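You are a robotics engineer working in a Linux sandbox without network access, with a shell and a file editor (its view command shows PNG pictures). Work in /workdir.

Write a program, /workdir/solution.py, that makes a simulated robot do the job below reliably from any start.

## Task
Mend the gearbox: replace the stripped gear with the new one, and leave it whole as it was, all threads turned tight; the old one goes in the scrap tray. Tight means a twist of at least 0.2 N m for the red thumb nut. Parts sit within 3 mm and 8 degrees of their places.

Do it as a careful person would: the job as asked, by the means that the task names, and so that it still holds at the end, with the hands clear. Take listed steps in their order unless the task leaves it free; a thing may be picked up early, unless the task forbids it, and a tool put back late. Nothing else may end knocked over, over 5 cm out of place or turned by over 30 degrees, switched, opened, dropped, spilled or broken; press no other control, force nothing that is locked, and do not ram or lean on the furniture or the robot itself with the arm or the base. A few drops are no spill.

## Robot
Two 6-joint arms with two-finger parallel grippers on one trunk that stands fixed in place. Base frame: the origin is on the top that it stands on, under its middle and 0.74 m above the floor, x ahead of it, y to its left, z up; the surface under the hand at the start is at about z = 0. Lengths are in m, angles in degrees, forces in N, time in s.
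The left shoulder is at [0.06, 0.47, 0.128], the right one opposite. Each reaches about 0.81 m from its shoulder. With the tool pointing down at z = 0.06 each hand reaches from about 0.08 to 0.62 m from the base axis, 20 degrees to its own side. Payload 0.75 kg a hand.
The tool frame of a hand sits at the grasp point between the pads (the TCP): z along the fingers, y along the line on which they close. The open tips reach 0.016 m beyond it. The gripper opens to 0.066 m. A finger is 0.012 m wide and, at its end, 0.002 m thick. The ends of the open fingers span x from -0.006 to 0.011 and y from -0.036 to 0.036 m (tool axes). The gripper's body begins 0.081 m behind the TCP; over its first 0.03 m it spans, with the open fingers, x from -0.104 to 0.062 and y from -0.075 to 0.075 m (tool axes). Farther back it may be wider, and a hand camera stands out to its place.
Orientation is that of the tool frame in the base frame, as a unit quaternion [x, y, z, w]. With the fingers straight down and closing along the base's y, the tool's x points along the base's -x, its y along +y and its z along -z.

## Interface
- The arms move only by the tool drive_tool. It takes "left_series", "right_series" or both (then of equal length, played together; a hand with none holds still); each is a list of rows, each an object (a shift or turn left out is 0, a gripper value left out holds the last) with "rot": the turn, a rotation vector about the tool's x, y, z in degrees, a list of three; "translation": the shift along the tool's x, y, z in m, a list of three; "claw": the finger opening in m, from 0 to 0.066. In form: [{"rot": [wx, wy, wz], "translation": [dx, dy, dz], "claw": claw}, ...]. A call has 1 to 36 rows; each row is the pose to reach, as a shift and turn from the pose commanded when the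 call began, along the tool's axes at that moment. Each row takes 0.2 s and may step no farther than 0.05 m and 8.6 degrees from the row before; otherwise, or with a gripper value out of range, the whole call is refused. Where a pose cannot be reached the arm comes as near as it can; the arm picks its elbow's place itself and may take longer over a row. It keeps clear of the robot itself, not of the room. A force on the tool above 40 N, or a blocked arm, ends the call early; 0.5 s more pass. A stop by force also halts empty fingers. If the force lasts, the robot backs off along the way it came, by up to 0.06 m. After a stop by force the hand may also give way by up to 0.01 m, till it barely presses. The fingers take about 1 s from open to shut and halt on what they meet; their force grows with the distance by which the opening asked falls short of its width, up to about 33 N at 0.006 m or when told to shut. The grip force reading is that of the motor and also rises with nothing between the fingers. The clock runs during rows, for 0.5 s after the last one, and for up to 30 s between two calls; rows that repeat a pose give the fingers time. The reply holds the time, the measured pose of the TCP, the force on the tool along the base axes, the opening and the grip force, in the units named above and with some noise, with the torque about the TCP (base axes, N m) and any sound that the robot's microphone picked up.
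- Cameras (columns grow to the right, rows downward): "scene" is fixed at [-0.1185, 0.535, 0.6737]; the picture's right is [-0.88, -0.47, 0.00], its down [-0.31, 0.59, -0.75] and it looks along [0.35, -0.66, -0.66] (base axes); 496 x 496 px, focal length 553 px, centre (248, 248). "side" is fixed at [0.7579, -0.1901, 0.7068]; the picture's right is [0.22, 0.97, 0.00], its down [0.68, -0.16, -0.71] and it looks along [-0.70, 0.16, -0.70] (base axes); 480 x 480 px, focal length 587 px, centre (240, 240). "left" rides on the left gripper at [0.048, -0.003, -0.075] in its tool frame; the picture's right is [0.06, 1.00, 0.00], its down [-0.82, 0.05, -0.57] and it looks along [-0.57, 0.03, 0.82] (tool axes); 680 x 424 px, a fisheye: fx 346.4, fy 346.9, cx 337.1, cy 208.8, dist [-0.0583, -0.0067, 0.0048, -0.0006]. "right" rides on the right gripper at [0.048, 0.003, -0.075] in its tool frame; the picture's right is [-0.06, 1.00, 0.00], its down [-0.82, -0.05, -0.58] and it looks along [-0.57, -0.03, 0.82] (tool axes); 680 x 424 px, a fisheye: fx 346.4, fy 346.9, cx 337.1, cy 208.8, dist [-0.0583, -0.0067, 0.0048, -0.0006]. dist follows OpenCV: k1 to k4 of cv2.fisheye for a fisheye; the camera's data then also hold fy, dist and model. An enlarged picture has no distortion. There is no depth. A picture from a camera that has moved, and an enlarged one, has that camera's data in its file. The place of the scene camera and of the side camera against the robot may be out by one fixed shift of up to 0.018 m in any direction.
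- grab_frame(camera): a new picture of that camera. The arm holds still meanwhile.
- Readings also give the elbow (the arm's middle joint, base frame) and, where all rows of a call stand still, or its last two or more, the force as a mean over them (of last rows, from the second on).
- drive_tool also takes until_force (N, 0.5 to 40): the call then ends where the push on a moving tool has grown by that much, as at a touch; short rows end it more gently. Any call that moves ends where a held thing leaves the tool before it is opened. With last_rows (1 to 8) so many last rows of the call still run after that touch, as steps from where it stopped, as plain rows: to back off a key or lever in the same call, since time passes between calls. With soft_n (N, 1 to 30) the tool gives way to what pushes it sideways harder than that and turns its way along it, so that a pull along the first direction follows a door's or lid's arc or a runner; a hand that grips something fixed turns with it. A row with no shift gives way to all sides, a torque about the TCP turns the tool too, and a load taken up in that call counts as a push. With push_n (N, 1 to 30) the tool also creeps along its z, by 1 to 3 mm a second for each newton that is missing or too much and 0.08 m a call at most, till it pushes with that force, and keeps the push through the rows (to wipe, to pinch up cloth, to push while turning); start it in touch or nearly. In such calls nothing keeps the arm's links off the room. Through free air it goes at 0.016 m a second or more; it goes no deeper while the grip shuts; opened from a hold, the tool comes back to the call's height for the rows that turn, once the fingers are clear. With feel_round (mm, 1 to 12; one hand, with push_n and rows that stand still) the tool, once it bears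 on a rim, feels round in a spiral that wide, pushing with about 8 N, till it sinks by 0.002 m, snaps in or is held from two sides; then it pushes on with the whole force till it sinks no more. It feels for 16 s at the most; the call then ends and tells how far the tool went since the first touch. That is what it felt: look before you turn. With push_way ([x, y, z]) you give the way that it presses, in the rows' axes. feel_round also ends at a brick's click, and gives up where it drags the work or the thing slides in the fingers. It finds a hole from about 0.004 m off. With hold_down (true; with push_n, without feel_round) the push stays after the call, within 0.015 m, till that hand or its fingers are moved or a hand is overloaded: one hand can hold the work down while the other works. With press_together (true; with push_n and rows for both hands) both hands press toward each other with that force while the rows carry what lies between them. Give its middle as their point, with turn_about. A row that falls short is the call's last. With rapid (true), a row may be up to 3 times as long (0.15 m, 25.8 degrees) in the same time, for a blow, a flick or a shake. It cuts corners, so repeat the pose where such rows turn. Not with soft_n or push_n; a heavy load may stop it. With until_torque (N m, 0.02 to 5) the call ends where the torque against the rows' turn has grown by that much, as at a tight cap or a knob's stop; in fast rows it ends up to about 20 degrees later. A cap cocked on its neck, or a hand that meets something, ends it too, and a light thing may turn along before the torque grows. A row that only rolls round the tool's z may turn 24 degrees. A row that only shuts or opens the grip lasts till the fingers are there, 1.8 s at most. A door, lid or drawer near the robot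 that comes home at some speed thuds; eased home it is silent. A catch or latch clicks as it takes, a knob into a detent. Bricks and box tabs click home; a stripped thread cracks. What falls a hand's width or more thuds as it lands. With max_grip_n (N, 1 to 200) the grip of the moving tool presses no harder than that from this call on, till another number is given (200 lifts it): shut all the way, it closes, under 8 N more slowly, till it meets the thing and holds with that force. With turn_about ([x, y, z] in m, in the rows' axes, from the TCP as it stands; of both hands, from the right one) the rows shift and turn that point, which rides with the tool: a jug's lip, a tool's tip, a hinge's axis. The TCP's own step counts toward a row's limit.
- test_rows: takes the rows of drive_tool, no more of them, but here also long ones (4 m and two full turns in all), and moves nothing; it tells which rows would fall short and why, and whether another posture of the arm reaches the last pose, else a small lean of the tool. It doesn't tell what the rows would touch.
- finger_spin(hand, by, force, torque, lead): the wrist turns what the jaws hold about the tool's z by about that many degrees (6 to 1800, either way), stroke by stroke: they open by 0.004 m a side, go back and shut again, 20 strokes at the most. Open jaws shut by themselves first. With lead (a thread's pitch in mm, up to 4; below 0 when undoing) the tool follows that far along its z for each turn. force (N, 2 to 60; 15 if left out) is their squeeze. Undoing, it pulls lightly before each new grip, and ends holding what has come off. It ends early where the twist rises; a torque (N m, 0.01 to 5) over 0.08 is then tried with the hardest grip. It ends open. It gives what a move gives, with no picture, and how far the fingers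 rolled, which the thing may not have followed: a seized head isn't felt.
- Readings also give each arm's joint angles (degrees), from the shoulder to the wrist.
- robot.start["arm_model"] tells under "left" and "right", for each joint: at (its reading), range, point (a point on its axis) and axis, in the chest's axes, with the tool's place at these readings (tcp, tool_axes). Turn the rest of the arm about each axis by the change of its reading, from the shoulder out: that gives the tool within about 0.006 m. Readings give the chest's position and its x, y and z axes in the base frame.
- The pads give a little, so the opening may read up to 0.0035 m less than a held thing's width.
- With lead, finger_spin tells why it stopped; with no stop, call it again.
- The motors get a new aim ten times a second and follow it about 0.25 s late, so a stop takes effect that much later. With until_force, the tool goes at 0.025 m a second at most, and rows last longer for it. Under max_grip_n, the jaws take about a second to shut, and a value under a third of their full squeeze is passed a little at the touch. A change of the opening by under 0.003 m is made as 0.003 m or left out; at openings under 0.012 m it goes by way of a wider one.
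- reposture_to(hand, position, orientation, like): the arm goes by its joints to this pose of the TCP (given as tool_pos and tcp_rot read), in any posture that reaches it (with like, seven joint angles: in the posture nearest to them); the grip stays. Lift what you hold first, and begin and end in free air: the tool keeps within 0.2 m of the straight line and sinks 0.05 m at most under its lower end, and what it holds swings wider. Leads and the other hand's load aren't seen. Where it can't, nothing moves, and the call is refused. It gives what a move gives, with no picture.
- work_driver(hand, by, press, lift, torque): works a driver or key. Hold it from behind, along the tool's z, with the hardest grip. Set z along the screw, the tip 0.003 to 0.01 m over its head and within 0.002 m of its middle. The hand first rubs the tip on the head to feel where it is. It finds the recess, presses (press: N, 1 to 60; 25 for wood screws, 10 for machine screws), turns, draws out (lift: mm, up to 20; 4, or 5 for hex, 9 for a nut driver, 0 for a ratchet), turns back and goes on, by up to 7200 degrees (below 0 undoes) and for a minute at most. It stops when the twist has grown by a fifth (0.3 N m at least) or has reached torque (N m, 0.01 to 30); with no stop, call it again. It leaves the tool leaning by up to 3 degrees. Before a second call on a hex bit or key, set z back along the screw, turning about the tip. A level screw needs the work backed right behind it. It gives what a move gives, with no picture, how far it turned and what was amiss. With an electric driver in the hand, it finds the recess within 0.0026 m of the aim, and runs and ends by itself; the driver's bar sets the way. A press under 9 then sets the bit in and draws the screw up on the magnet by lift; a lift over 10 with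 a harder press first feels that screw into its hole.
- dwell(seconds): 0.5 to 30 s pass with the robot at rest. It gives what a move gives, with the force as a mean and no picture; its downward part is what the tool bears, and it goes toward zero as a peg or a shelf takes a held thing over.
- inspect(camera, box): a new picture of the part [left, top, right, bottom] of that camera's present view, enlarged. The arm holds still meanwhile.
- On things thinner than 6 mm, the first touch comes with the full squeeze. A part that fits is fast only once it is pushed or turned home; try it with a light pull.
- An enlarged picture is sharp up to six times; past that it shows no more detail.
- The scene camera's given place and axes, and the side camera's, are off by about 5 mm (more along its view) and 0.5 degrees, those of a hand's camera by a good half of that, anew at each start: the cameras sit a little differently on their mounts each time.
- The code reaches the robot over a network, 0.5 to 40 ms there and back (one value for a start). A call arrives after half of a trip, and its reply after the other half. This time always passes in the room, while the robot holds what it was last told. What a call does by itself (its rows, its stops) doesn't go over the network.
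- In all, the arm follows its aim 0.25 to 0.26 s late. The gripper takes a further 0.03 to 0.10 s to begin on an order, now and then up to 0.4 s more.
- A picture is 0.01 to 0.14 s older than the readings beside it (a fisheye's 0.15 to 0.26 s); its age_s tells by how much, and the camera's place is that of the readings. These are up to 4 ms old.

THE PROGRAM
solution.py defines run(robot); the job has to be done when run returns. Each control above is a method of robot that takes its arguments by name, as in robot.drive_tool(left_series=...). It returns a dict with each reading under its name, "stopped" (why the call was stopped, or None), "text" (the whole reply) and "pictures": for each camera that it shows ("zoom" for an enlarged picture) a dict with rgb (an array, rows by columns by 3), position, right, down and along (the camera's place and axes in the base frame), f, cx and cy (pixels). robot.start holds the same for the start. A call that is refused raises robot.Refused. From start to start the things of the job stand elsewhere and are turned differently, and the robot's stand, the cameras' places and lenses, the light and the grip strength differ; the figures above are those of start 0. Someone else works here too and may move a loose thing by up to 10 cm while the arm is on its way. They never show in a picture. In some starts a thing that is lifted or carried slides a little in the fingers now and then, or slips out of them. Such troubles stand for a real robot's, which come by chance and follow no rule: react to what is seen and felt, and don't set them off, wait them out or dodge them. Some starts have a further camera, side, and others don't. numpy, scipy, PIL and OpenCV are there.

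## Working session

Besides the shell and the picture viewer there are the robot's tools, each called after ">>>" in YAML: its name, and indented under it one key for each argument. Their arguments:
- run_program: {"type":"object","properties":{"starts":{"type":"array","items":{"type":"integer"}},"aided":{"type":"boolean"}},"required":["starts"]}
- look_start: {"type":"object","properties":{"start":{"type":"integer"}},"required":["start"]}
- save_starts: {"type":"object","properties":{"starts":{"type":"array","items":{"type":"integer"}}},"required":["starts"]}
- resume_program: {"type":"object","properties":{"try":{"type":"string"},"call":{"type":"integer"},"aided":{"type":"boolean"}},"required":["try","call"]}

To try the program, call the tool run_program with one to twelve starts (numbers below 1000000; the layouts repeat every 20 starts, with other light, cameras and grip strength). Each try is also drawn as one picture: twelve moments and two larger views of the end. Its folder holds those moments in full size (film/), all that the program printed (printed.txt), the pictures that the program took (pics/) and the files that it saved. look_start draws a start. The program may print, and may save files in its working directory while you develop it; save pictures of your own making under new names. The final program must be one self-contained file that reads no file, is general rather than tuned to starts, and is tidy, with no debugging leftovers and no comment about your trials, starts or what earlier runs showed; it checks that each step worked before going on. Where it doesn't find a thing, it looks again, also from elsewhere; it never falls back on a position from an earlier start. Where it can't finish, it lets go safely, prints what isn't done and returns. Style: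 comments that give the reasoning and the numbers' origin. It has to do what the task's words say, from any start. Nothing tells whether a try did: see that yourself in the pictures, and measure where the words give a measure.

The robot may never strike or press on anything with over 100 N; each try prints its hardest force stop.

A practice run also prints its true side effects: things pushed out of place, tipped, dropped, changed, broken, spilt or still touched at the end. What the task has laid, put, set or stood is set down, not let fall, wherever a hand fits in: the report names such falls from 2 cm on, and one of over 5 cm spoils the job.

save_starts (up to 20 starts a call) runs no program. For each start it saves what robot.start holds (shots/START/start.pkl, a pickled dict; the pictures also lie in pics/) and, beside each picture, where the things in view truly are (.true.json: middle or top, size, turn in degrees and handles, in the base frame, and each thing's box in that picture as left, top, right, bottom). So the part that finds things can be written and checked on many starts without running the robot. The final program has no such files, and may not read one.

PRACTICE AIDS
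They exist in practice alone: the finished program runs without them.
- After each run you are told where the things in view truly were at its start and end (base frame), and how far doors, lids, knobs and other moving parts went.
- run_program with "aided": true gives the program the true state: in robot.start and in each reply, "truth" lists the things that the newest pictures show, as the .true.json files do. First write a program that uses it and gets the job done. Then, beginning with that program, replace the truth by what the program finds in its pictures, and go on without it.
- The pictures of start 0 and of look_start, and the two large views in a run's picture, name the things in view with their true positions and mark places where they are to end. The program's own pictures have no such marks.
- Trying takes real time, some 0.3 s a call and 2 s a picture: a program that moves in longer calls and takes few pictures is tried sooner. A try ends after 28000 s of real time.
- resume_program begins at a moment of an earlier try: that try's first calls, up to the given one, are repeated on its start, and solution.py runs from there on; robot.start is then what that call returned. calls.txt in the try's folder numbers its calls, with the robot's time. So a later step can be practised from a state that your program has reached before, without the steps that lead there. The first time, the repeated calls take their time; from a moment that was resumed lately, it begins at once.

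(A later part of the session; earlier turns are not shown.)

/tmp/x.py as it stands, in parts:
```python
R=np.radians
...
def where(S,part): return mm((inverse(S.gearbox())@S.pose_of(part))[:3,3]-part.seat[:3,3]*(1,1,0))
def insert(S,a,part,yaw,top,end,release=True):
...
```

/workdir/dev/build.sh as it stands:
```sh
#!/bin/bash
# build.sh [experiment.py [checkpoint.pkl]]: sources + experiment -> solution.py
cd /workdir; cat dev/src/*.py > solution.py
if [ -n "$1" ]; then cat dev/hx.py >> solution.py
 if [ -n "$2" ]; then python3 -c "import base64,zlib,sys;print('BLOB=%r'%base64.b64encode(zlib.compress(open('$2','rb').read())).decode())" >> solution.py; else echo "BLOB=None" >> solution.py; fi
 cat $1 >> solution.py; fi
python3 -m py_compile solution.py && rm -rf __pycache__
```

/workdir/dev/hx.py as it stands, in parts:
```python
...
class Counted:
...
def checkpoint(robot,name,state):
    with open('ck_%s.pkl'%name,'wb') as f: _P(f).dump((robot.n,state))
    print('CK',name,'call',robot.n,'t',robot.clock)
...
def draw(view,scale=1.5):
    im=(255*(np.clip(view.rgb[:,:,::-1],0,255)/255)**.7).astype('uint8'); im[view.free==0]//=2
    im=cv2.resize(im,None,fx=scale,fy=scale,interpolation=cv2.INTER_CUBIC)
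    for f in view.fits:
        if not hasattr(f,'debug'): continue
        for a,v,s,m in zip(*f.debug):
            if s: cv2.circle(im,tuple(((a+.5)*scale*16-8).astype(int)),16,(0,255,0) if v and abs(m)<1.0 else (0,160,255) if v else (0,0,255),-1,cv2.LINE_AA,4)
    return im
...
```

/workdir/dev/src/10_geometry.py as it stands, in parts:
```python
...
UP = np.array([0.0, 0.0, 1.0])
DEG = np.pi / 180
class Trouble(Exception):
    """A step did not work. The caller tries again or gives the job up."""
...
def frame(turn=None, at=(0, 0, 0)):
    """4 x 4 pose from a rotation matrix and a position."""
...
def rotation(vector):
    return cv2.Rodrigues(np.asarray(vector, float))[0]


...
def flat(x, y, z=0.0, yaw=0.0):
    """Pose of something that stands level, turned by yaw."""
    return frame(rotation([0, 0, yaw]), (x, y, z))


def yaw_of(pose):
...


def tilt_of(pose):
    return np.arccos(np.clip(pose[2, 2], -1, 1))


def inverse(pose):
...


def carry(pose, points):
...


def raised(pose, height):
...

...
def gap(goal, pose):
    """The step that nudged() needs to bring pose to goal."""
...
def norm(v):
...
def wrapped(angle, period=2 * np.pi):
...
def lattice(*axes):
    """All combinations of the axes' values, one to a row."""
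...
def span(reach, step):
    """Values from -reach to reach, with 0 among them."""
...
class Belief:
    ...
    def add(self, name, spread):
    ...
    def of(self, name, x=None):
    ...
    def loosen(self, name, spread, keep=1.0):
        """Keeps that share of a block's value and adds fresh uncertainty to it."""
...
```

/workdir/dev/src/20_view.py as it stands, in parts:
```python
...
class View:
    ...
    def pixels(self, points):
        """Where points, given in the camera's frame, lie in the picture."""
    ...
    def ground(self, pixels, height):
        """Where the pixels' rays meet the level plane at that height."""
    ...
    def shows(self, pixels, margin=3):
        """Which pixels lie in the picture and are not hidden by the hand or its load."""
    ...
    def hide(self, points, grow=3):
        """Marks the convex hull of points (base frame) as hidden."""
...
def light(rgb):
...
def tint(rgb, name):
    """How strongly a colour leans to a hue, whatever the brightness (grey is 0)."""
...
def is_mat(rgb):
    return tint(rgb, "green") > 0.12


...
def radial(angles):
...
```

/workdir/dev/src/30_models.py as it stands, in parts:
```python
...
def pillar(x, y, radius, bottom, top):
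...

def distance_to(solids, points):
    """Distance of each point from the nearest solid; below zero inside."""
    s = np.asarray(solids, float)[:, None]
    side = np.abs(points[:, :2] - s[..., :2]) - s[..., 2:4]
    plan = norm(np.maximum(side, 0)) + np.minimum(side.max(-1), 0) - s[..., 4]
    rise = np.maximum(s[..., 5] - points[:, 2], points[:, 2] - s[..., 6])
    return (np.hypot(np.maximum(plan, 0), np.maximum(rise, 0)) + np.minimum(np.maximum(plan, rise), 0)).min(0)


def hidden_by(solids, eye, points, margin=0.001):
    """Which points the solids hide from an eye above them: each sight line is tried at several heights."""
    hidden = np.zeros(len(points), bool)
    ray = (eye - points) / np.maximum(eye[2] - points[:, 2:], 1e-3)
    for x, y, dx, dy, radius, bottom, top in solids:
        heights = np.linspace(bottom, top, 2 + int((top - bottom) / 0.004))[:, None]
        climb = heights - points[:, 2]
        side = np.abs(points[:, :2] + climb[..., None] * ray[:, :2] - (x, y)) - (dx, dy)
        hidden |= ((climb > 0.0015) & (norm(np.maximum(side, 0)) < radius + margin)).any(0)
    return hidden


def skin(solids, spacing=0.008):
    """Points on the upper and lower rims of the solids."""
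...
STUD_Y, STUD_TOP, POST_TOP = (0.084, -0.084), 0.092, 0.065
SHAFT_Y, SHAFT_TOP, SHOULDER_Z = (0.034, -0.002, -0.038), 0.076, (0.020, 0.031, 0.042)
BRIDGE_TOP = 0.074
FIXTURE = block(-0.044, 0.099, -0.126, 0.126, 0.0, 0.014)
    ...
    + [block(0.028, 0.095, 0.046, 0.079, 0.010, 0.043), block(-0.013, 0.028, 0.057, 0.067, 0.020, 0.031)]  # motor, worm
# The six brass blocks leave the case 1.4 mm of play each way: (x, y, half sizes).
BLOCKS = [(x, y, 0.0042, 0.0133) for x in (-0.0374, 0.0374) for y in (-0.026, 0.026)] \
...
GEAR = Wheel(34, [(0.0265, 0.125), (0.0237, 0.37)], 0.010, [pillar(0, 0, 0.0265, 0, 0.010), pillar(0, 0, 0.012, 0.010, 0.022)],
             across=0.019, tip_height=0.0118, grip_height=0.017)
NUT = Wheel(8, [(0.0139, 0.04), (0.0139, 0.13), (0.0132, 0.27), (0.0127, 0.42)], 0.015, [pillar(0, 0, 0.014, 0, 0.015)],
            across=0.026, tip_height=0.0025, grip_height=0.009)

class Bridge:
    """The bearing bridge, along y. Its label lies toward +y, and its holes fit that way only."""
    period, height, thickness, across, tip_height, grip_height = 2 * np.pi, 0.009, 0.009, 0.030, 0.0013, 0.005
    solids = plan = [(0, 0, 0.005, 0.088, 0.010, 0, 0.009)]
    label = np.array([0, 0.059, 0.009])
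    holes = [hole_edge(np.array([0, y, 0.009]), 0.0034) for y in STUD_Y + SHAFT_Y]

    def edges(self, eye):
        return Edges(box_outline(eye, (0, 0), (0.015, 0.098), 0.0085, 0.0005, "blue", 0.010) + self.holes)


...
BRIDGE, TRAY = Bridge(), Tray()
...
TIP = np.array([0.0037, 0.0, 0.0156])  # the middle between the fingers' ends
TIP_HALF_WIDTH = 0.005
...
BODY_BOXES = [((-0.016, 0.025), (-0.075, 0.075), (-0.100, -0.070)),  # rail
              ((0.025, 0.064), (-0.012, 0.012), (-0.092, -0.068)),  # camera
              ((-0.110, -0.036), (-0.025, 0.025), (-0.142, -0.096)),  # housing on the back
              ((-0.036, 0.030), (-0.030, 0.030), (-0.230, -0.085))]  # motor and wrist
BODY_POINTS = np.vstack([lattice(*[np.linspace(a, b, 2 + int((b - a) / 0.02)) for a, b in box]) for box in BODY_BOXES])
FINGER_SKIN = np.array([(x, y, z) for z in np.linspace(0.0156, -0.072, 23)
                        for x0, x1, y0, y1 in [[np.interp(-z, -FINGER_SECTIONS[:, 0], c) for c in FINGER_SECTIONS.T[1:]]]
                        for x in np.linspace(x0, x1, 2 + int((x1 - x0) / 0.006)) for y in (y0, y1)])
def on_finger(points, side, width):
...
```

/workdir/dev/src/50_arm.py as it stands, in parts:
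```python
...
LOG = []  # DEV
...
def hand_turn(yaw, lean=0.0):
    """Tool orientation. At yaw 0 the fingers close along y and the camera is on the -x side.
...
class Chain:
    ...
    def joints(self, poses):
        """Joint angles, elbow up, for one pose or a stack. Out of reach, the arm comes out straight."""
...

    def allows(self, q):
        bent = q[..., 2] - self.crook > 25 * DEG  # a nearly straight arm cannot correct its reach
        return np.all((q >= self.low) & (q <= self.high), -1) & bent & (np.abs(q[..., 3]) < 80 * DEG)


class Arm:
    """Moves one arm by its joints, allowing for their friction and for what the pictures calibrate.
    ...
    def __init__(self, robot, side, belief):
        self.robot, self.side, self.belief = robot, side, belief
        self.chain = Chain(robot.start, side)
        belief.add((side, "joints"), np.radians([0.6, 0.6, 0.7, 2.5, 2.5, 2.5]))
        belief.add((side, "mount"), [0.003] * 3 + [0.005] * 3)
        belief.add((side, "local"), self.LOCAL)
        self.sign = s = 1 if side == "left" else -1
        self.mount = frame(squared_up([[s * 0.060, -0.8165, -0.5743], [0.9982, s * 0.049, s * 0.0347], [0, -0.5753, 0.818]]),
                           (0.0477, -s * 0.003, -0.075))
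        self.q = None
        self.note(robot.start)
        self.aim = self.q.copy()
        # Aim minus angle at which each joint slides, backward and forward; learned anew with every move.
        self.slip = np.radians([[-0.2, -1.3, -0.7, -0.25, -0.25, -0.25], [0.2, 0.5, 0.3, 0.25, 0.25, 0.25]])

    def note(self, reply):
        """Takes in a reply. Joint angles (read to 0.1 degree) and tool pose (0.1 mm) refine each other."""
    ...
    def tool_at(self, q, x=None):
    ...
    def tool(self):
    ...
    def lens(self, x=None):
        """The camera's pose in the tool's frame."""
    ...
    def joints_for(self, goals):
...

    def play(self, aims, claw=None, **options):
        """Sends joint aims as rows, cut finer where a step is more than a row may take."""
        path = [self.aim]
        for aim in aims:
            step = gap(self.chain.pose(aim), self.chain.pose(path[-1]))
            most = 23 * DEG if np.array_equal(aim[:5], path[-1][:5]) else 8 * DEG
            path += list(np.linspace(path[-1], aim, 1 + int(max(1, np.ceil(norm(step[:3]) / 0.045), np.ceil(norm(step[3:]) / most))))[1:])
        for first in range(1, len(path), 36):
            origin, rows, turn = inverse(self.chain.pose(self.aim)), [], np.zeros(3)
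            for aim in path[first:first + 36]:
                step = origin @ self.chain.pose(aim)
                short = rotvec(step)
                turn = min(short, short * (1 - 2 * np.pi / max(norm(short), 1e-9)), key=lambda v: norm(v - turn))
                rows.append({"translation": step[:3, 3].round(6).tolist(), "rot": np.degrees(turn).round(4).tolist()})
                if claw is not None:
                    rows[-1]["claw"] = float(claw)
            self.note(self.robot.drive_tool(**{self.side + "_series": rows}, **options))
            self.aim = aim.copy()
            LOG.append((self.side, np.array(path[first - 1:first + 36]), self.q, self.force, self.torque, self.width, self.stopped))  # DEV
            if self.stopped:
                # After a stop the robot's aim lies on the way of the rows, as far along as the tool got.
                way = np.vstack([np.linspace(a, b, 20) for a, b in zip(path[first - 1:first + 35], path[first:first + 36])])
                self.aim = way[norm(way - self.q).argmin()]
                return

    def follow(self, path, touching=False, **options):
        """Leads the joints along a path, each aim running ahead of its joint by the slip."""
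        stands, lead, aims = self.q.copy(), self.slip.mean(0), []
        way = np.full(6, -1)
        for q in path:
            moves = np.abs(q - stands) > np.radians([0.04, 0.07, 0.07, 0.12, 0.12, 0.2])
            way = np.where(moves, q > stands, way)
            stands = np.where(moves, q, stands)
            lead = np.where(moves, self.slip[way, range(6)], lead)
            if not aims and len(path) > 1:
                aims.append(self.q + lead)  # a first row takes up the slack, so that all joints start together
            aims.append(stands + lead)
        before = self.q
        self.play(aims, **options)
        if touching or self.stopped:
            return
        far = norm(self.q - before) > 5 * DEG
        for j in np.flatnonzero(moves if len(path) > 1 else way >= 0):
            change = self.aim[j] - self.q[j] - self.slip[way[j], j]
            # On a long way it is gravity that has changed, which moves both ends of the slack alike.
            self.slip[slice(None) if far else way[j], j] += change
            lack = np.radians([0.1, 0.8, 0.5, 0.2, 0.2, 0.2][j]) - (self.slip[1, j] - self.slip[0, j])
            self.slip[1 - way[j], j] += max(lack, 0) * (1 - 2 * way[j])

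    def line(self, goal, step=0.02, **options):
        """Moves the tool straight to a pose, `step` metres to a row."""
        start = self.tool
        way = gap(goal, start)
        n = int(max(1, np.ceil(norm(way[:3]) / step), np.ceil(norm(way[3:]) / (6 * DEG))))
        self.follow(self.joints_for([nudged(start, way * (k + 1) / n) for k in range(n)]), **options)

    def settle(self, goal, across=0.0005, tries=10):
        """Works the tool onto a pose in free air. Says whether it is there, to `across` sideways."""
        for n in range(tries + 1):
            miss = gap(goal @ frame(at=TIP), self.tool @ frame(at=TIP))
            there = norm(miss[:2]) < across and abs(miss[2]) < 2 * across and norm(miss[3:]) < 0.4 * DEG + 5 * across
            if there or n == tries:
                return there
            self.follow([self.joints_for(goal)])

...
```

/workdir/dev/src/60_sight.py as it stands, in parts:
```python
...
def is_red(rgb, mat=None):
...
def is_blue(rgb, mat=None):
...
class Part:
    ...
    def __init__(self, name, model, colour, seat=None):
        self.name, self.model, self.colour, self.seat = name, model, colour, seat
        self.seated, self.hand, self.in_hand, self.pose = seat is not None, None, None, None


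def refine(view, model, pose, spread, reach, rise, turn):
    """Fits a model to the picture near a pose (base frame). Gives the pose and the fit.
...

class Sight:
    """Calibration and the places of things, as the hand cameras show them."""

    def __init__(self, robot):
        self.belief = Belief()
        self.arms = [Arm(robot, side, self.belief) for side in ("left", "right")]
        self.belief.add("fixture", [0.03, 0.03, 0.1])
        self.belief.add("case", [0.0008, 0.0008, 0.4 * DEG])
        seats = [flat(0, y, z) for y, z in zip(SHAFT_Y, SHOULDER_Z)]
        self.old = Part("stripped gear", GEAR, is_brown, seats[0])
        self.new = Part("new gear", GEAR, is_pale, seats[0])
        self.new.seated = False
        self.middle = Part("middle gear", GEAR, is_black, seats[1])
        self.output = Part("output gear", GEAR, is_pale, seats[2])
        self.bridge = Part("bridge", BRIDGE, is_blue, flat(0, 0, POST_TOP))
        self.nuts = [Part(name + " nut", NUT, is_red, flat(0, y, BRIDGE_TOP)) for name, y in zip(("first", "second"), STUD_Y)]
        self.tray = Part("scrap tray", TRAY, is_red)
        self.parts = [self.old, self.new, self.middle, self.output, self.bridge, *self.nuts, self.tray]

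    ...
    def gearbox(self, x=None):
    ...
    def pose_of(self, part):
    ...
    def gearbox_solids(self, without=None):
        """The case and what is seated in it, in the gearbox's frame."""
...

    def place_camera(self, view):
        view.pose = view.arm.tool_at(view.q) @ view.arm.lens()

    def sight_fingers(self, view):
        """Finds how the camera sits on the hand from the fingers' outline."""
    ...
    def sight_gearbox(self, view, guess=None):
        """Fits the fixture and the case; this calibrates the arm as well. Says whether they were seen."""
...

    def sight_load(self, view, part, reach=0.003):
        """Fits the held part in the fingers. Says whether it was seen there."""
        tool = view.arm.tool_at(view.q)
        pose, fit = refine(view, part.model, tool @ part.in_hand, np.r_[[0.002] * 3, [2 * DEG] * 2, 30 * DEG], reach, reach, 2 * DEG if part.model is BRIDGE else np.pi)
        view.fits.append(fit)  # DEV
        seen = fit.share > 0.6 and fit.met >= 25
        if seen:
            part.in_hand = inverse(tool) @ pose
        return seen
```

>>> resume_program:
  try: "runs/021_start0"
  call: 425
  aided: true

```text
start 0: the program ran to its end; ended at 697 s after 153 calls; force stops 0; side effects: none; picture: runs/022_start0/film.png
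truly, at the start (base frame, m): new gear middle [0.281, -0.282, 0.011], turned -120.0 degrees; middle gear middle [0.25, -0.052, 0.042], turned -90.0 degrees; output gear middle [0.25, -0.088, 0.053], turned -90.0 degrees; bearing bridge middle [0.25, -0.05, 0.07], turned -90.0 degrees; red thumb nut middle [0.25, 0.034, 0.081], turned -90.0 degrees; red thumb nut middle [0.25, -0.134, 0.081], turned -90.0 degrees; stripped gear middle [0.25, -0.016, 0.031], turned -90.0 degrees; scrap tray top [0.233, 0.209, 0.004], turned -72.0 degrees; leaflet middle [0.47, -0.124, 0.133], turned -86.0 degrees; scrap tray middle [0.233, 0.209, 0.015], turned -72.0 degrees; gearbox case middle [0.281, -0.05, 0.05], turned -90.0 degrees
truly, at the end (base frame, m): new gear middle [0.25, -0.016, 0.031], turned -120.0 degrees; middle gear middle [0.25, -0.052, 0.042], turned -95.0 degrees; output gear middle [0.25, -0.088, 0.053], turned -90.0 degrees; bearing bridge middle [0.25, -0.05, 0.07], turned -90.0 degrees; red thumb nut middle [0.179, -0.208, 0.008], turned 170.0 degrees; red thumb nut middle [0.25, -0.134, 0.081], turned 175.0 degrees; stripped gear middle [0.278, -0.205, 0.011], turned -93.0 degrees; scrap tray top [0.233, 0.209, 0.004], turned -72.0 degrees; gearbox case middle [0.281, -0.05, 0.05], turned -90.0 degrees; leaflet middle [0.47, -0.124, 0.133], turned -86.0 degrees; scrap tray middle [0.233, 0.209, 0.015], turned -72.0 degrees
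74.2), ([0.25, -0.134, 0.087], -90.0, 0))
0 0.0262 0.0262 [-0.28 -0.05  0.05] [ 2.7  5.7 -0.2] 1.07
(np.float64(0.23), np.float64(74.5), ([0.25, -0.134, 0.087], 91.0, 0))
1 0.0262 0.0262 [-0.08  0.06  0.02] [0.6 0.9 0.7] 0.47
2 0.0262 0.0262 [-0.08  0.03  0.03] [ 0.2  0.7 -0.5] 0.77
(np.float64(0.22), np.float64(74.7), ([0.25, -0.134, 0.086], 92.0, 0))
3 0.0262 0.0262 [-0.2   0.08  0.06] [1.6 3.5 0.2] 0.51
4 0.0262 0.0262 [-0.2   0.12  0.01] [ 1.9  2.1 -0.4] 0.74
(np.float64(0.72), np.float64(77.5), ([0.25, -0.134, 0.085], 93.0, 0))
5 0.0262 0.0262 [-0.17  0.02  0.03] [2.6 4.1 0.7] 0.58
6 0.0262 0.0262 [-0.17  0.19  0.04] [0.2 0.8 0. ] 0.68
(np.float64(0.76), np.float64(76.4), ([0.25, -0.134, 0.084], 94.0, 0))
7 0.0258 0.0258 [-0.06 -0.07  0.06] [-0.1  0.1  0. ] 0.43
8 0.0258 0.0258 [ 0.01 -0.02  0.06] [-0.2  0.1 -0.9] 0.76
(np.float64(0.71), np.float64(75.5), ([0.25, -0.134, 0.083], 95.0, 0))
CK nearly call 477 t 614.1
0 17 0.0258 [ 0.31 -0.13  0.04] 0.5106856188994079 
1 17 0.0258 [-0.21  0.11  0.05] 0.6161017047348535 
2 17 0.0258 [-0.23  0.16  0.06] 0.5260387999004701 
3 7 0.0258 [ 0.03 -0.12  0.23] 1.293232042180773 est position: [-0.0, 0.0001, 0.1279]
chest axes: [[1.0, 0.0, 0.0], [0.0, 1.0, 0.0], [0.0, 0.0, 1.0]]
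CK touch call 549 t 674.9
   47.22 1.29 [ 0.03 -0.12  0.23] 0.0258 [] []
   48.24 1.28 [-0.21 -0.08  0.29] 0.0258 [] []
   49.25 1.26 [-0.34 -0.03  0.29] 0.0258 [] []
   50.17 1.35 [-0.04  0.05  0.3 ] 0.0258 [] []
   50.96 1.55 [0.01 0.06 0.29] 0.0258 [] []
   52.25 1.26 [0.03 0.   0.32] 0.0258 [] []
   53.11 1.41 [-0.4   0.13  0.28] 0.0258 [] []
   53.84 1.67 [-0.3  -0.01  0.31] 0.0258 [] []
   55.03 1.49 [-0.36  0.07  0.32] 0.0258 [] []
   55.62 1.9 [-0.16  0.05  0.38] 0.0258 [] []
   56.69 1.82 [-0.21  0.16  0.39] 0.0258 [] []
   59.56 1.96 [-0.12  0.16  0.33] 0.0258 [] []
   62.44 2.08 [-0.01 -0.07  0.36] 0.0258 [] []
   65.29 2.23 [-0.05 -0.01  0.47] 0.0258 [] []
   68.23 2.29 [ 0.19 -0.15  0.48] 0.0258 [] []
   71.21 2.31 [ 0.11 -0.15  0.56] 0.0258 [] []
   74.04 2.47 [ 0.15 -0.16  0.59] 0.0262 [] []
   77.04 2.48 [-0.11 -0.02  0.61] 0.0262 [] []
   80.01 2.5 [-0.1  -0.02  0.59] 0.0262 [] []
   83.71 1.81 [0.09 0.04 0.45] 0.0262 [] []
   87.35 1.16 [-0.23  0.04  0.33] 0.0258 [] []
   90.21 1.3 [-0.09  0.14  0.37] 0.0258 [] []
   93.14 1.37 [-0.19  0.1   0.43] 0.0258 [] []
   95.7 1.81 [-0.18  0.16  0.44] 0.0258 [] []
   99.89 0.63 [-0.25  0.13  0.26] 0.0255 [] []
(np.float64(0.66), np.float64(74.1), ([0.25, -0.134, 0.081], 175.0, 0))
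```

```bash
cd /workdir/dev; python - <<'E'
s=open('src/50_arm.py').read()
a=s.index("    def follow("); b=s.index("    def line(")
s=s[:a]+'''    def sag(self, q):
        """Aim minus angle that holds the arm's weight, from the shoulder's and the elbow's lag at many reaches."""
        upper, fore = np.sin(q[1] + self.chain.crook), np.sin(q[1] + q[2])
        return np.radians([0, -0.85 * upper - 0.95 * fore, -0.3 * fore, 0, 0, 0])

    def follow(self, path, touching=False, rest=2, **options):
        """Leads the joints along a path, each aim running ahead of its joint by the slip; `rest` rows then hold still."""
        stands, way, aims = self.q, np.full(6, -1), []
        lead = np.clip(self.aim - self.q - self.sag(self.q), *(self.slip + 0.15 * np.outer((1, -1), self.slip[1] - self.slip[0])))
        for q in path:
            moves = np.abs(q - stands) > np.radians([0.04, 0.06, 0.06, 0.12, 0.12, 0.2])
            way, stands = np.where(moves, q > stands, way), np.where(moves, q, stands)
            lead = np.where(moves, self.slip[way, range(6)], lead)
            if not aims and len(path) > 1:
                aims.append(self.q + self.sag(self.q) + lead)  # take up the slack first, so that all joints start together
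            aims.append(stands + self.sag(stands) + lead)
        self.play(aims + aims[-1:] * rest, **options)
        if rest and not touching and not self.stopped:
            lag = self.aim - self.q - self.sag(self.q)
            for j in np.flatnonzero(way >= 0):
                self.slip[way[j], j] += 0.7 * (lag[j] - self.slip[way[j], j])
            lack = np.maximum(self.slip[0] - self.slip[1] + 0.1 * DEG, 0)
            self.slip += np.outer((-0.5, 0.5), lack)

'''+s[b:]
s=s.replace("np.radians([[-0.2, -1.3, -0.7, -0.25, -0.25, -0.25], [0.2, 0.5, 0.3, 0.25, 0.25, 0.25]])","np.outer((-1, 1), np.radians([0.15, 0.9, 0.5, 0.15, 0.25, 0.25]))")
s=s.replace("# Aim minus angle at which each joint slides, backward and forward; learned anew with every move.","# How far an aim must lead before its joint slides, backward and forward; every free move refines it.")
open('src/50_arm.py','w').write(s)
E
cat > e10.py <<'E'
def run(robot):
    robot=Counted(robot); S=Sight(robot); rng=np.random.default_rng(0)
    try:
      for a in S.arms:
        s=a.sign
        T=frame(hand_turn(0),(.2,s*.25,.3))
        a.note(robot.reposture_to(hand=a.side,position=T[:3,3].tolist(),orientation=Rotation.from_matrix(T[:3,:3]).as_quat().tolist())); a.aim=a.chain.joints(T)
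        out=[]
        for k in range(12):
            while 1:
                T=frame(hand_turn(R(rng.uniform(-60,60)),R(rng.uniform(0,15))),(rng.uniform(.13,.19),s*rng.uniform(.0,.3),.14))
                if a.chain.allows(a.joints_for(T)): break
            a.line(raised(T,.03),.04); a.line(T,.01); e=[]
            for i in range(5):
                m=gap(T@frame(at=TIP),a.tool@frame(at=TIP)); e.append('%.1f/%.1f/%.1f'%(norm(m[:2])*1e3,m[2]*1e3,norm(m[3:])/DEG))
                if i<4: a.follow([a.joints_for(T)])
            print(' '.join(e))
        print((a.slip/DEG).round(2))
        a.line(frame(hand_turn(0),(.2,s*.3,.2)),.04)
    finally: pickle.dump(LOG,open('log.pkl','wb'))
E
cat xlib.py e10.py > /tmp/x.py; ./build.sh /tmp/x.py
```

```text
(no output)
```

>>> run_program:
  starts: [4,10,15]

```text
start 4: the program ran to its end; ended at 216 s after 148 calls; force stops 0; side effects: none; picture: runs/023_start4/film.png
truly, at the start (base frame, m): new gear middle [0.295, -0.184, 0.011], turned -100.0 degrees; middle gear middle [0.3, -0.002, 0.042], turned -90.0 degrees; output gear middle [0.3, -0.038, 0.053], turned -90.0 degrees; bearing bridge middle [0.3, 0.0, 0.07], turned -90.0 degrees; red thumb nut middle [0.3, 0.084, 0.081], turned -90.0 degrees; red thumb nut middle [0.3, -0.084, 0.081], turned -90.0 degrees; stripped gear middle [0.3, 0.034, 0.031], turned -90.0 degrees; scrap tray top [0.324, 0.216, 0.004], turned -68.0 degrees; scrap tray middle [0.324, 0.216, 0.015], turned -68.0 degrees; gearbox case middle [0.331, 0.0, 0.05], turned -90.0 degrees; leaflet middle [0.561, 0.115, 0.133], turned -91.0 degrees
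truly, at the end (base frame, m): new gear middle [0.295, -0.184, 0.011], turned -100.0 degrees; middle gear middle [0.3, -0.002, 0.042], turned -90.0 degrees; output gear middle [0.3, -0.038, 0.053], turned -90.0 degrees; bearing bridge middle [0.3, 0.0, 0.07], turned -90.0 degrees; red thumb nut middle [0.3, 0.084, 0.081], turned -90.0 degrees; red thumb nut middle [0.3, -0.084, 0.081], turned -90.0 degrees; stripped gear middle [0.3, 0.034, 0.031], turned -90.0 degrees; scrap tray top [0.324, 0.216, 0.004], turned -68.0 degrees; scrap tray middle [0.324, 0.216, 0.015], turned -68.0 degrees; gearbox case middle [0.331, 0.0, 0.05], turned -90.0 degrees; leaflet middle [0.561, 0.115, 0.133], turned -91.0 degrees; limit switch middle [0.478, 0.595, 0.013], turned -90.0 degrees
0.0/-0.5/0.2 0.2/-0.3/0.2 0.3/-0.1/0.4 0.6/-0.1/0.4 0.6/0.3/0.1
0.9/-1.0/0.2 0.8/2.6/0.3 0.2/-0.2/0.1 0.6/-0.5/0.2 0.9/0.8/0.3
1.7/-1.0/0.7 1.1/1.6/0.5 0.4/-0.2/0.2 0.7/-0.6/0.2 1.3/-0.3/0.5
0.5/0.6/0.4 0.5/-0.2/0.2 0.3/-0.4/0.3 0.7/0.9/0.2 0.3/-0.0/0.2
0.5/-0.1/0.2 0.6/1.7/0.3 0.8/-0.0/0.4 0.2/-1.1/0.1 0.9/-0.7/0.3
0.9/0.2/0.3 0.5/0.3/0.2 0.5/0.2/0.2 0.4/0.1/0.2 0.2/0.1/0.2
0.6/0.2/0.2 0.9/0.1/0.3 0.2/0.4/0.2 0.3/0.3/0.1 0.5/0.3/0.1
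0.1/-0.3/0.2 0.4/1.6/0.2 0.1/-0.5/0.2 0.2/-0.7/0.3 0.7/-0.1/0.3
0.1/-0.2/0.3 0.4/1.2/0.3 0.2/0.4/0.1 0.1/-0.1/0.0 0.4/-0.6/0.1
0.4/0.3/0.3 0.7/0.4/0.4 0.5/0.3/0.2 0.3/0.1/0.2 0.2/-0.1/0.2
0.6/-0.1/0.1 0.4/1.0/0.2 0.6/0.6/0.3 0.4/-1.5/0.3 0.5/0.4/0.3
0.8/-0.6/0.3 0.8/1.3/0.2 0.3/1.1/0.2 0.4/0.6/0.3 0.5/0.1/0.1
[[-0.14 -0.97 -0.61 -0.18  0.09 -0.38]
 [ 0.18  1.32  0.07  0.16  0.19  0.34]]
0.6/-0.8/0.2 0.6/0.8/0.1 0.7/0.7/0.1 0.6/-0.6/0.2 0.9/-0.1/0.3
1.3/0.4/0.6 0.3/0.6/0.1 0.3/0.5/0.1 0.7/-1.1/0.1 0.3/0.7/0.1
0.5/1.4/0.3 1.2/-1.1/0.4 1.1/-0.5/0.2 0.7/0.1/0.1 0.8/0.3/0.1
0.7/0.3/0.4 0.8/-0.2/0.3 0.2/0.1/0.2 0.7/0.0/0.3 0.8/-1.2/0.4
1.6/0.1/0.3 0.6/0.6/0.3 0.4/0.6/0.4 0.2/0.4/0.4 0.2/0.3/0.4
1.1/-1.0/0.5 0.3/-0.2/0.2 0.4/1.5/0.6 0.5/0.1/0.4 0.2/0.2/0.3
0.9/0.8/0.3 0.8/0.0/0.3 0.7/-0.5/0.4 0.8/-0.2/0.3 0.2/0.3/0.3
0.9/0.0/0.4 0.2/-0.0/0.5 0.4/0.9/0.3 0.4/1.1/0.5 0.4/-0.7/0.2
0.2/0.4/0.5 0.3/0.6/0.1 0.3/0.5/0.2 0.2/0.3/0.1 0.3/0.0/0.1
0.8/0.1/0.3 0.6/0.3/0.2 1.1/0.1/0.4 0.5/-0.1/0.1 0.7/-0.2/0.1
0.4/-0.1/0.4 0.1/0.6/0.1 0.2/0.1/0.2 0.1/-0.3/0.1 0.7/-0.4/0.2
0.4/-1.2/0.4 0.6/0.4/0.3 0.3/0.7/0.3 0.8/-0.0/0.4 0.4/-1.8/0.4
[[-0.08 -0.38 -0.45 -0.1  -0.22 -0.38]
 [ 0.25  1.16  0.28  0.23  0.29  0.39]]

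start 10: the program ran to its end; ended at 220 s after 148 calls; force stops 0; side effects: none; picture: runs/023_start10/film.png
truly, at the start (base frame, m): new gear middle [0.391, -0.213, 0.011], turned 148.0 degrees; middle gear middle [0.35, -0.052, 0.042], turned -90.0 degrees; output gear middle [0.35, -0.088, 0.053], turned -90.0 degrees; bearing bridge middle [0.35, -0.05, 0.07], turned -90.0 degrees; red thumb nut middle [0.35, 0.034, 0.081], turned -90.0 degrees; red thumb nut middle [0.35, -0.134, 0.081], turned -90.0 degrees; stripped gear middle [0.35, -0.016, 0.031], turned -90.0 degrees; scrap tray top [0.306, 0.227, 0.004], turned -72.0 degrees; scrap tray middle [0.306, 0.227, 0.015], turned -72.0 degrees; gearbox case middle [0.381, -0.05, 0.05], turned -90.0 degrees; leaflet middle [0.605, -0.066, 0.133], turned -90.0 degrees
truly, at the end (base frame, m): new gear middle [0.391, -0.213, 0.011], turned 148.0 degrees; middle gear middle [0.35, -0.052, 0.042], turned -90.0 degrees; output gear middle [0.35, -0.088, 0.053], turned -90.0 degrees; bearing bridge middle [0.35, -0.05, 0.07], turned -90.0 degrees; red thumb nut middle [0.35, 0.034, 0.081], turned -90.0 degrees; red thumb nut middle [0.35, -0.134, 0.081], turned -90.0 degrees; stripped gear middle [0.35, -0.016, 0.031], turned -90.0 degrees; scrap tray top [0.306, 0.227, 0.004], turned -72.0 degrees; scrap tray middle [0.306, 0.227, 0.015], turned -72.0 degrees; gearbox case middle [0.381, -0.05, 0.05], turned -90.0 degrees
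0.6/-0.4/0.4 0.5/0.3/0.2 1.0/0.3/0.3 0.6/0.1/0.3 1.4/-0.3/0.3
0.8/-0.3/0.3 0.2/1.3/0.2 1.5/-1.3/0.1 0.7/0.6/0.1 0.4/0.5/0.1
1.7/-0.4/0.2 1.3/0.1/0.2 0.9/0.5/0.2 0.4/-1.3/0.2 0.6/-0.9/0.2
0.5/1.9/0.5 0.5/1.1/0.2 0.2/0.7/0.2 0.5/-0.1/0.6 1.0/0.8/0.4
1.1/0.5/0.4 0.5/-0.0/0.1 0.1/0.1/0.1 0.5/-1.5/0.1 0.9/1.7/0.1
0.5/0.6/0.4 0.2/1.6/0.2 0.3/0.8/0.3 1.0/-0.5/0.3 0.9/-0.6/0.4
1.4/-2.5/0.3 0.7/-0.2/0.2 0.6/0.7/0.2 0.7/0.2/0.2 0.5/0.3/0.3
0.9/0.0/0.1 0.5/-0.0/0.3 0.7/0.4/0.3 0.3/0.1/0.2 0.1/0.0/0.3
1.3/-0.3/0.4 0.2/1.4/0.3 0.8/0.4/0.2 0.4/0.4/0.2 1.0/-0.8/0.2
1.4/1.5/0.5 0.8/1.1/0.0 0.3/-0.5/0.2 0.8/-0.4/0.1 0.3/-0.5/0.1
0.6/0.3/0.5 0.3/1.7/0.3 2.5/-1.9/0.8 0.4/1.0/0.2 1.8/0.3/0.2
2.0/-0.8/0.7 1.0/1.2/0.1 0.6/-0.2/0.2 0.4/-0.4/0.1 0.4/-0.0/0.1
[[-0.14 -0.76 -0.24 -0.08 -0.25 -0.2 ]
 [ 0.15  1.07  0.43  0.08  0.07  0.23]]
0.7/1.1/0.2 0.6/1.5/0.2 1.0/0.2/0.3 0.8/-0.3/0.3 0.6/-0.8/0.2
1.9/1.3/0.6 0.6/-1.1/0.4 0.7/0.2/0.2 0.7/0.6/0.2 0.8/0.5/0.2
0.9/0.6/0.3 0.5/0.2/0.3 0.2/-0.0/0.1 0.3/0.1/0.1 0.3/0.1/0.1
0.9/0.8/0.3 0.5/-0.5/0.3 0.2/0.6/0.2 0.1/0.5/0.2 0.1/0.1/0.2
0.4/-0.6/0.2 0.4/-0.1/0.1 0.4/-0.0/0.1 0.5/0.1/0.1 0.5/0.2/0.1
1.2/-0.2/0.3 1.3/0.7/0.1 0.7/0.7/0.1 0.3/-0.2/0.2 0.2/-0.6/0.3
0.9/-0.2/0.2 0.8/0.0/0.2 0.3/0.2/0.2 0.8/0.3/0.2 0.4/0.3/0.2
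0.9/0.2/0.2 0.3/1.5/0.4 0.3/-0.1/0.3 0.3/0.1/0.3 0.5/-0.0/0.2
0.7/-0.4/0.5 0.2/1.2/0.2 0.7/-0.3/0.1 0.4/-0.5/0.5 0.6/-0.4/0.2
0.7/-0.1/0.2 0.1/0.3/0.3 0.3/0.3/0.3 0.6/-0.0/0.3 0.8/-0.1/0.3
0.4/0.2/0.2 1.7/0.3/0.1 1.6/0.5/0.2 0.3/-0.4/0.4 0.8/0.0/0.4
0.8/-0.7/0.4 0.3/0.4/0.2 0.3/0.4/0.2 0.4/0.4/0.1 0.2/0.5/0.2
[[-0.   -0.52 -0.49 -0.18 -0.09 -0.15]
 [ 0.23  0.79  0.29  0.1   0.36  0.53]]

start 15: the program ran to its end; ended at 214 s after 148 calls; force stops 0; side effects: none; picture: runs/023_start15/film.png
truly, at the start (base frame, m): new gear middle [0.326, -0.243, 0.011], turned 85.0 degrees; middle gear middle [0.3, 0.048, 0.042], turned -90.0 degrees; output gear middle [0.3, 0.012, 0.053], turned -90.0 degrees; bearing bridge middle [0.3, 0.05, 0.07], turned -90.0 degrees; red thumb nut middle [0.3, 0.134, 0.081], turned -90.0 degrees; red thumb nut middle [0.3, -0.034, 0.081], turned -90.0 degrees; stripped gear middle [0.3, 0.084, 0.031], turned -90.0 degrees; scrap tray top [0.218, 0.332, 0.004], turned -59.0 degrees; leaflet middle [0.531, 0.028, 0.133], turned -91.0 degrees; gearbox case middle [0.331, 0.05, 0.05], turned -90.0 degrees; scrap tray middle [0.218, 0.332, 0.015], turned -59.0 degrees
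truly, at the end (base frame, m): new gear middle [0.326, -0.243, 0.011], turned 85.0 degrees; middle gear middle [0.3, 0.048, 0.042], turned -90.0 degrees; output gear middle [0.3, 0.012, 0.053], turned -90.0 degrees; bearing bridge middle [0.3, 0.05, 0.07], turned -90.0 degrees; red thumb nut middle [0.3, 0.134, 0.081], turned -90.0 degrees; red thumb nut middle [0.3, -0.034, 0.081], turned -90.0 degrees; stripped gear middle [0.3, 0.084, 0.031], turned -90.0 degrees; scrap tray top [0.218, 0.332, 0.004], turned -59.0 degrees; scrap tray middle [0.218, 0.332, 0.015], turned -59.0 degrees; gearbox case middle [0.331, 0.05, 0.05], turned -90.0 degrees; hex bolt middle [0.537, -0.467, 0.009], turned -90.0 degrees; hex bolt middle [0.519, -0.53, 0.009], turned -87.0 degrees; hex bolt middle [0.56, -0.466, 0.009], turned -86.0 degrees; leaflet middle [0.531, 0.028, 0.133], turned -91.0 degrees; parts bin middle [0.55, -0.5, 0.043], turned -88.0 degrees
0.6/0.2/0.4 0.5/-1.2/0.5 0.9/-0.6/0.3 0.6/0.1/0.3 0.2/-0.7/0.2
0.8/1.9/0.3 1.8/1.8/0.5 1.3/0.2/0.4 1.0/0.1/0.5 0.2/-0.4/0.3
1.6/-3.6/0.6 1.1/-0.7/0.4 0.8/-0.1/0.4 1.1/0.8/0.2 0.2/0.8/0.2
1.3/-1.5/0.4 1.2/1.0/0.2 0.9/0.1/0.2 0.7/0.0/0.1 0.8/0.0/0.1
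1.1/-1.2/0.4 0.8/0.6/0.5 0.7/0.4/0.3 0.7/0.2/0.4 0.6/-0.3/0.3
0.6/0.4/0.3 0.7/0.8/0.3 0.7/-1.0/0.3 1.0/0.6/0.2 0.1/0.1/0.1
2.1/-0.1/0.2 1.5/0.1/0.6 0.6/1.1/0.3 0.5/1.0/0.5 0.6/0.8/0.3
0.5/-1.0/0.2 0.1/-0.7/0.1 0.5/-0.4/0.2 0.3/0.9/0.2 1.6/-1.6/0.3
0.3/0.4/0.2 0.4/1.0/0.2 0.3/0.6/0.2 0.9/-0.5/0.4 0.9/-0.8/0.4
1.2/0.5/0.3 0.9/0.0/0.1 0.8/-0.2/0.2 0.9/-0.3/0.2 0.6/-0.3/0.2
0.8/0.6/0.3 1.2/-0.1/0.3 0.2/0.4/0.2 0.1/0.5/0.1 0.1/0.6/0.1
1.3/-2.7/0.6 0.8/1.9/0.4 0.5/1.8/0.3 0.7/1.3/0.2 0.6/-0.3/0.3
[[-0.11 -0.62 -0.34 -0.06 -0.24 -0.03]
 [ 0.28  1.    0.26  0.19  0.33  0.53]]
1.5/1.9/0.7 0.9/1.9/0.2 1.0/1.5/0.2 1.0/0.1/0.2 0.9/1.3/0.3
0.9/1.6/0.2 2.7/-5.1/0.8 0.9/-0.1/0.4 0.4/-0.6/0.2 1.2/0.9/0.2
1.1/-0.0/0.5 0.3/0.7/0.4 0.3/-0.6/0.3 0.7/0.8/0.3 0.6/0.8/0.3
0.7/1.1/0.5 1.7/0.9/0.4 1.2/0.4/0.5 0.9/-0.1/0.4 0.8/-0.5/0.5
1.0/1.3/0.5 0.4/2.1/0.1 1.1/-1.7/0.3 0.3/0.2/0.3 1.7/-1.7/0.5
0.2/-1.9/0.5 0.2/-0.7/0.2 0.3/-0.5/0.1 0.5/0.3/0.1 0.7/0.6/0.2
1.0/2.2/0.4 1.1/-0.9/0.3 0.1/1.2/0.3 0.4/-0.0/0.3 0.5/-1.1/0.2
0.9/0.3/0.2 0.6/0.5/0.2 0.9/-0.2/0.2 0.8/-0.2/0.1 0.8/-0.1/0.1
1.7/0.6/0.6 1.4/-0.2/0.5 0.9/0.0/0.2 1.4/0.7/0.5 0.9/0.4/0.6
0.6/-0.8/0.5 0.9/0.9/0.3 0.3/0.6/0.2 0.6/-0.6/0.1 1.1/0.4/0.1
0.5/-1.4/0.1 0.7/0.2/0.1 0.6/1.8/0.3 0.6/0.0/0.3 0.6/-0.2/0.3
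1.0/-1.2/0.2 1.2/-0.3/0.6 0.9/0.8/0.3 0.3/0.7/0.2 0.2/-0.3/0.2
[[-0.29 -0.48 -0.48  0.05 -0.2  -0.1 ]
 [ 0.07  0.8   0.32  0.2   0.41  0.  ]]
```

```bash
cd /workdir/dev; python - <<'E'
s=open('src/30_models.py').read()
a=s.index("def distance_to"); b=s.index("def hidden_by")
s=s[:a]+'''def plan_distances(solids, points):
    """Seen from above: the distance of each point (column) from each solid (row); below zero inside."""
    s = np.asarray(solids, float)[:, None]
    side = np.abs(points[:, :2] - s[..., :2]) - s[..., 2:4]
    return norm(np.maximum(side, 0)) + np.minimum(side.max(-1), 0) - s[..., 4]


'''+s[b:]
s=s.replace('''BODY_POINTS = np.vstack([lattice(*[np.linspace(a, b, 2 + int((b - a) / 0.02)) for a, b in box]) for box in BODY_BOXES])''',
'''BODY_POINTS = np.vstack([lattice(*[np.linspace(a, b, 2 + int((b - a) / d)) for (a, b), d in zip(box, (0.014, 0.014, 0.05))])
                         for box in BODY_BOXES])''')
s=s.replace('''# The six brass''','''MAST = [pillar(0, 0, 0.046, 0, 0.035), pillar(0, 0, 0.035, 0, 0.075), pillar(0, 0, 0.022, 0, 0.9)]  # the robot's own, base frame
# The six brass''')
s=s.replace("across=0.019, tip_height=0.0118, grip_height=0.017)","across=0.019, tip_height=0.0118, grip_height=0.017, pin_top=SHAFT_TOP)")
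s=s.replace("across=0.026, tip_height=0.0025, grip_height=0.009)","across=0.026, tip_height=0.0025, grip_height=0.009, pin_top=STUD_TOP)")
s=s.replace("""    solids = plan = [(0, 0, 0.005""","""    pin_top = STUD_TOP
    solids = plan = [(0, 0, 0.005""")
open('src/30_models.py','w').write(s)

s=open('src/20_view.py').read()
s=s.replace('''    return tint(rgb, "green") > 0.12''','''    return (tint(rgb, "green") > 0.12) & (light(rgb) > 35)''')
open('src/20_view.py','w').write(s)

s=open('src/50_arm.py').read()
s=s.replace('''    def play(self, aims, claw=None, **options):
        """Sends joint aims as rows, cut finer where a step is more than a row may take."""
        path = [self.aim]
        for aim in aims:''','''    def play(self, aims, claw=None, **options):
        """Sends joint aims as rows, cut finer where a step is more than a row may take."""
        path = [self.aim]
        for aim in aims:''')
s=s.replace('''                self.aim = way[norm(way - self.q).argmin()]
                return
''','''                self.aim, self.aim_known = way[norm(way - self.q).argmin()], False
                return

    def restate_aim(self):
        """Rows count from the robot's last aim, which it never tells. In free air, this sets it outright."""
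        pose = self.chain.pose(self.q + self.sag(self.q))
        try:
            self.note(self.robot.reposture_to(hand=self.side, position=pose[:3, 3].tolist(), like=np.degrees(np.insert(self.q, 2, 0)).tolist(),
                                              orientation=Rotation.from_matrix(pose[:3, :3]).as_quat().tolist()))
            self.aim, self.aim_known = self.chain.joints(pose), True
        except self.robot.Refused:
            pass  # the guess is near enough to go on with, and the next crossing tries again
''')
s=s.replace("        self.aim = self.q.copy()\n","        self.aim, self.aim_known = self.q + self.sag(self.q), False\n")
s=s.replace('''    def follow(self, path, touching=False, rest=2, **options):
        """Leads the joints along a path, each aim running ahead of its joint by the slip; `rest` rows then hold still."""
        stands, way, aims = self.q, np.full(6, -1), []''','''    def follow(self, path, touching=False, rest=2, **options):
        """Leads the joints along a path, each aim running ahead of its joint by the slip.

        With a `claw` the fingers move first. `rest` rows then hold still, and
        unless the tool is `touching` something, the lag left refines the slip.
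        """
        stands, way, aims = self.q, np.full(6, -1), []''')
s=s.replace("        self.play(aims + aims[-1:] * rest, **options)","        self.play([self.aim] * (\"claw\" in options) + aims + aims[-1:] * rest, **options)")
s=s.replace("+= 0.7 * (lag[j]","+= 0.5 * (lag[j]")
s=s.replace("def settle(self, goal, across=0.0005, tries=10):","def settle(self, goal, across=0.0008, tries=6):")
open('src/50_arm.py','w').write(s)

s=open('src/60_sight.py').read()
s=s.replace('''class Sight:''','''class Ground:
    """The bench from above: where pictures showed bare mat, and how high all else may stand."""

    CELL = 0.0025

    def __init__(self):
        self.corner = np.array([-0.1, -0.6])
        self.shape = (320, 480)
        self.points = np.c_[self.corner + self.CELL * lattice(*map(np.arange, self.shape)), np.zeros(np.prod(self.shape))]
        self.forget()

    def forget(self):
        self.ever_bare, self.now_bare = np.zeros((2, *self.shape), bool)
        self.heights = np.zeros(self.shape)

    def cells(self, points):
        return tuple(np.moveaxis(np.clip((points[..., :2] - self.corner) / self.CELL + 0.5, 0, np.add(self.shape, -1)).astype(int), -1, 0))

    def sample(self, view, height=0.0):
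        """The picture's colours on a level plane, and which cells it shows no flatter than 25 degrees."""
        sight = self.points + height * UP - view.pose[:3, 3]
        at = view.pixels(sight @ view.pose[:3, :3])
        shown = view.shows(at) & (-sight[:, 2] > 0.42 * norm(sight))
        return view.colours(at).reshape(*self.shape, 3), shown.reshape(self.shape)

    def take_in(self, view):
        colours, shown = self.sample(view)
        bare = is_mat(colours) & shown
        self.ever_bare |= bare
        self.now_bare[shown] = bare[shown]

    def covered(self, bodies, margin):
        inside = [plan_distances(solids, carry(inverse(pose), self.points)).min(0) < margin for pose, solids in bodies]
        return np.any(inside, 0).reshape(self.shape)

    def raise_unknown(self, known):
        """Whatever is neither mat nor known may be the leaflet, which leans away from the robot at 60 degrees."""
        unknown = ndimage.binary_opening(~(self.ever_bare | self.covered(known, 0.010)), np.ones((7, 7)))
        unknown[:self.cells(np.array([0.07, 0]))[0]] = False  # behind the shoulders there is only the robot
        height = np.zeros(self.shape[1])
        for k, row in enumerate(unknown):
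            self.heights[k] = height = row * np.clip(height + 1.8 * self.CELL, 0.02, 0.28)
        self.heights = ndimage.maximum_filter(self.heights, 5)

    def likeness(self, view, model, colour, height):
        """Scores places and turns, 0 to 1, by how the model's plan has the colour and its surroundings do not."""
        colours, shown = self.sample(view, height)
        mat = shown & is_mat(colours)
        field = (shown * (colour(colours, np.median(light(colours[mat])) if mat.any() else 100) - 0.5)).astype(np.float32)
        radius = norm(skin(model.plan)[:, :2]).max()
        offsets = span(radius + 0.03, self.CELL)
        around = lattice(offsets, offsets, [0])
        best, turns = np.zeros(self.shape), np.zeros(self.shape)
        for yaw in [0] if isinstance(model, Wheel) else np.arange(0, np.pi, 0.006 / radius):
            distance = plan_distances(model.plan, carry(flat(0, 0, 0, -yaw), around)).min(0)
            inside, ring = distance < -0.002, np.abs(distance - 0.005 - 0.4 * model.thickness) < 0.004
            kernel = (inside / inside.sum() - ring / ring.sum()).reshape(len(offsets), -1)
            score = cv2.filter2D(field, -1, kernel, borderType=cv2.BORDER_CONSTANT)
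            turns, best = np.where(score > best, yaw, turns), np.maximum(score, best)
        peaks = np.flatnonzero((best > 0.45) & (best == ndimage.maximum_filter(best, 15)))
        return sorted(((best.flat[k], flat(*self.points[k, :2], 0, turns.flat[k])) for k in peaks), key=lambda find: -find[0])


class Sight:''')
s=s.replace('''        self.arms = [Arm''','''        self.ground = Ground()
        self.arms = [Arm''')
s=s.replace('''    def place_camera(self, view):''','''    def bodies(self, without=None):
        """Everything of known shape that stands on the bench, as (pose, solids)."""
        loose = [(p.pose, p.model.solids) for p in self.parts if not (p.seated or p.hand or p.pose is None or p is without)]
        return [(np.eye(4), MAST), (self.gearbox(), [FIXTURE] + self.gearbox_solids(without))] + loose

    def place_camera(self, view):''')
s=s.replace('''    def sight_load(self''','''    def discover_gearbox(self, view):
        """Finds the shut gearbox from far, by its blue bridge with a red nut on each end."""
        for _, pose in self.ground.likeness(view, BRIDGE, lambda rgb, mat: is_blue(rgb) | is_red(rgb), BRIDGE_TOP)[:3]:
            pose, fit = refine(view, BRIDGE, raised(pose, POST_TOP), np.r_[[0.01] * 3, 0.01, 0.01, 0.1], 0.006, 0, 3 * DEG)
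            for flip in (0, np.pi) if fit.share > 0.3 else ():
                before, guess = self.belief.x, self.belief.x.copy()
                found = np.r_[pose[:2, 3], wrapped(yaw_of(pose) + flip)]
                if not self.found:
                    self.belief.x = guess
                self.belief.of("fixture", guess)[:] = found
                if self.sight_gearbox(view, guess):
                    self.found = True
                    return True
                self.belief.x = before
        return False

    def sight_part(self, view, part, reach=0.006, rise=0.0):
        """Fits a part where it is thought to be. Gives its pose, or None if it is not seen there."""
        pose, fit = refine(view, part.model, self.pose_of(part), np.r_[0.005, 0.005, 0.002 + rise, [0.5 * DEG] * 2, 30 * DEG],
                           reach, rise, np.pi if isinstance(part.model, Wheel) else 4 * DEG)
        view.fits.append(fit)  # DEV
        return pose if fit.share > 0.55 and fit.met >= 30 else None

    def suspects(self, view, part):
        """Places where the picture has the part's colour and size, on the mat and not taken by another part."""
        finds = self.ground.likeness(view, part.model, part.colour, part.model.thickness / 2)
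        others = [self.pose_of(p) for p in self.parts if p is not part and p.model is part.model and not p.hand]
        ring = (norm(skin(part.model.plan)[:, :2]).max() + 0.012) * radial(np.arange(24) * 15 * DEG)
        return [(score, pose) for score, pose in finds
                if self.ground.ever_bare[self.ground.cells(pose[:3, 3] + ring)].mean() > 0.4
                and all(other is None or norm(other[:2, 3] - pose[:2, 3]) > 0.015 for other in others)]

    def sight_load(self''')
s=s.replace('''        self.belief.add("case"''','''        self.found = False
        self.belief.add("case"''')
open('src/60_sight.py','w').write(s)
E
cat > src/70_plan.py <<'E'


# ---------------------------------------------------------------- planning

HEADROOM = STUD_TOP + 0.018  # the hand and its load cross the bench no lower than this
SLACKS = (0.004, 0.0015)  # room round the fingers: ample where it can be had, else tight; the hand's body gets three times that
SPARE_OPENING = 0.012
TURNS = np.array([flat(0, 0, 0, yaw) for yaw in np.radians(np.arange(-180, 180, 7.5))])


def grip_pose(model, yaw=0.0, lean=0.0, slide=0.0, cant=0.0):
    """The tool's pose in a part's frame. `slide` moves the grip along the bridge, and `cant` tilts the pads against its sides.

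    The fingers' lowest corner stays at the model's tip height, and the pads'
    middle line meets the part's axis. A nut sits on the tool's own axis
    instead, so that rolling the wrist turns it.
    """
    turn = rotation([0, cant, 0]) @ hand_turn(yaw, lean)
    low = model.tip_height + TIP_HALF_WIDTH * abs(np.sin(lean)) + model.across / 2 * abs(np.sin(cant))
    beyond = (model.grip_height - low) / np.cos(lean)
    return frame(turn, (0, slide, model.grip_height) + turn @ ((0, 0, beyond) - TIP * (model is not NUT, 1, 1)))


def grips(model):
    """Ways to hold a part, the most upright first.

    Close to the robot the waist's limit calls for a lean. One that tips the
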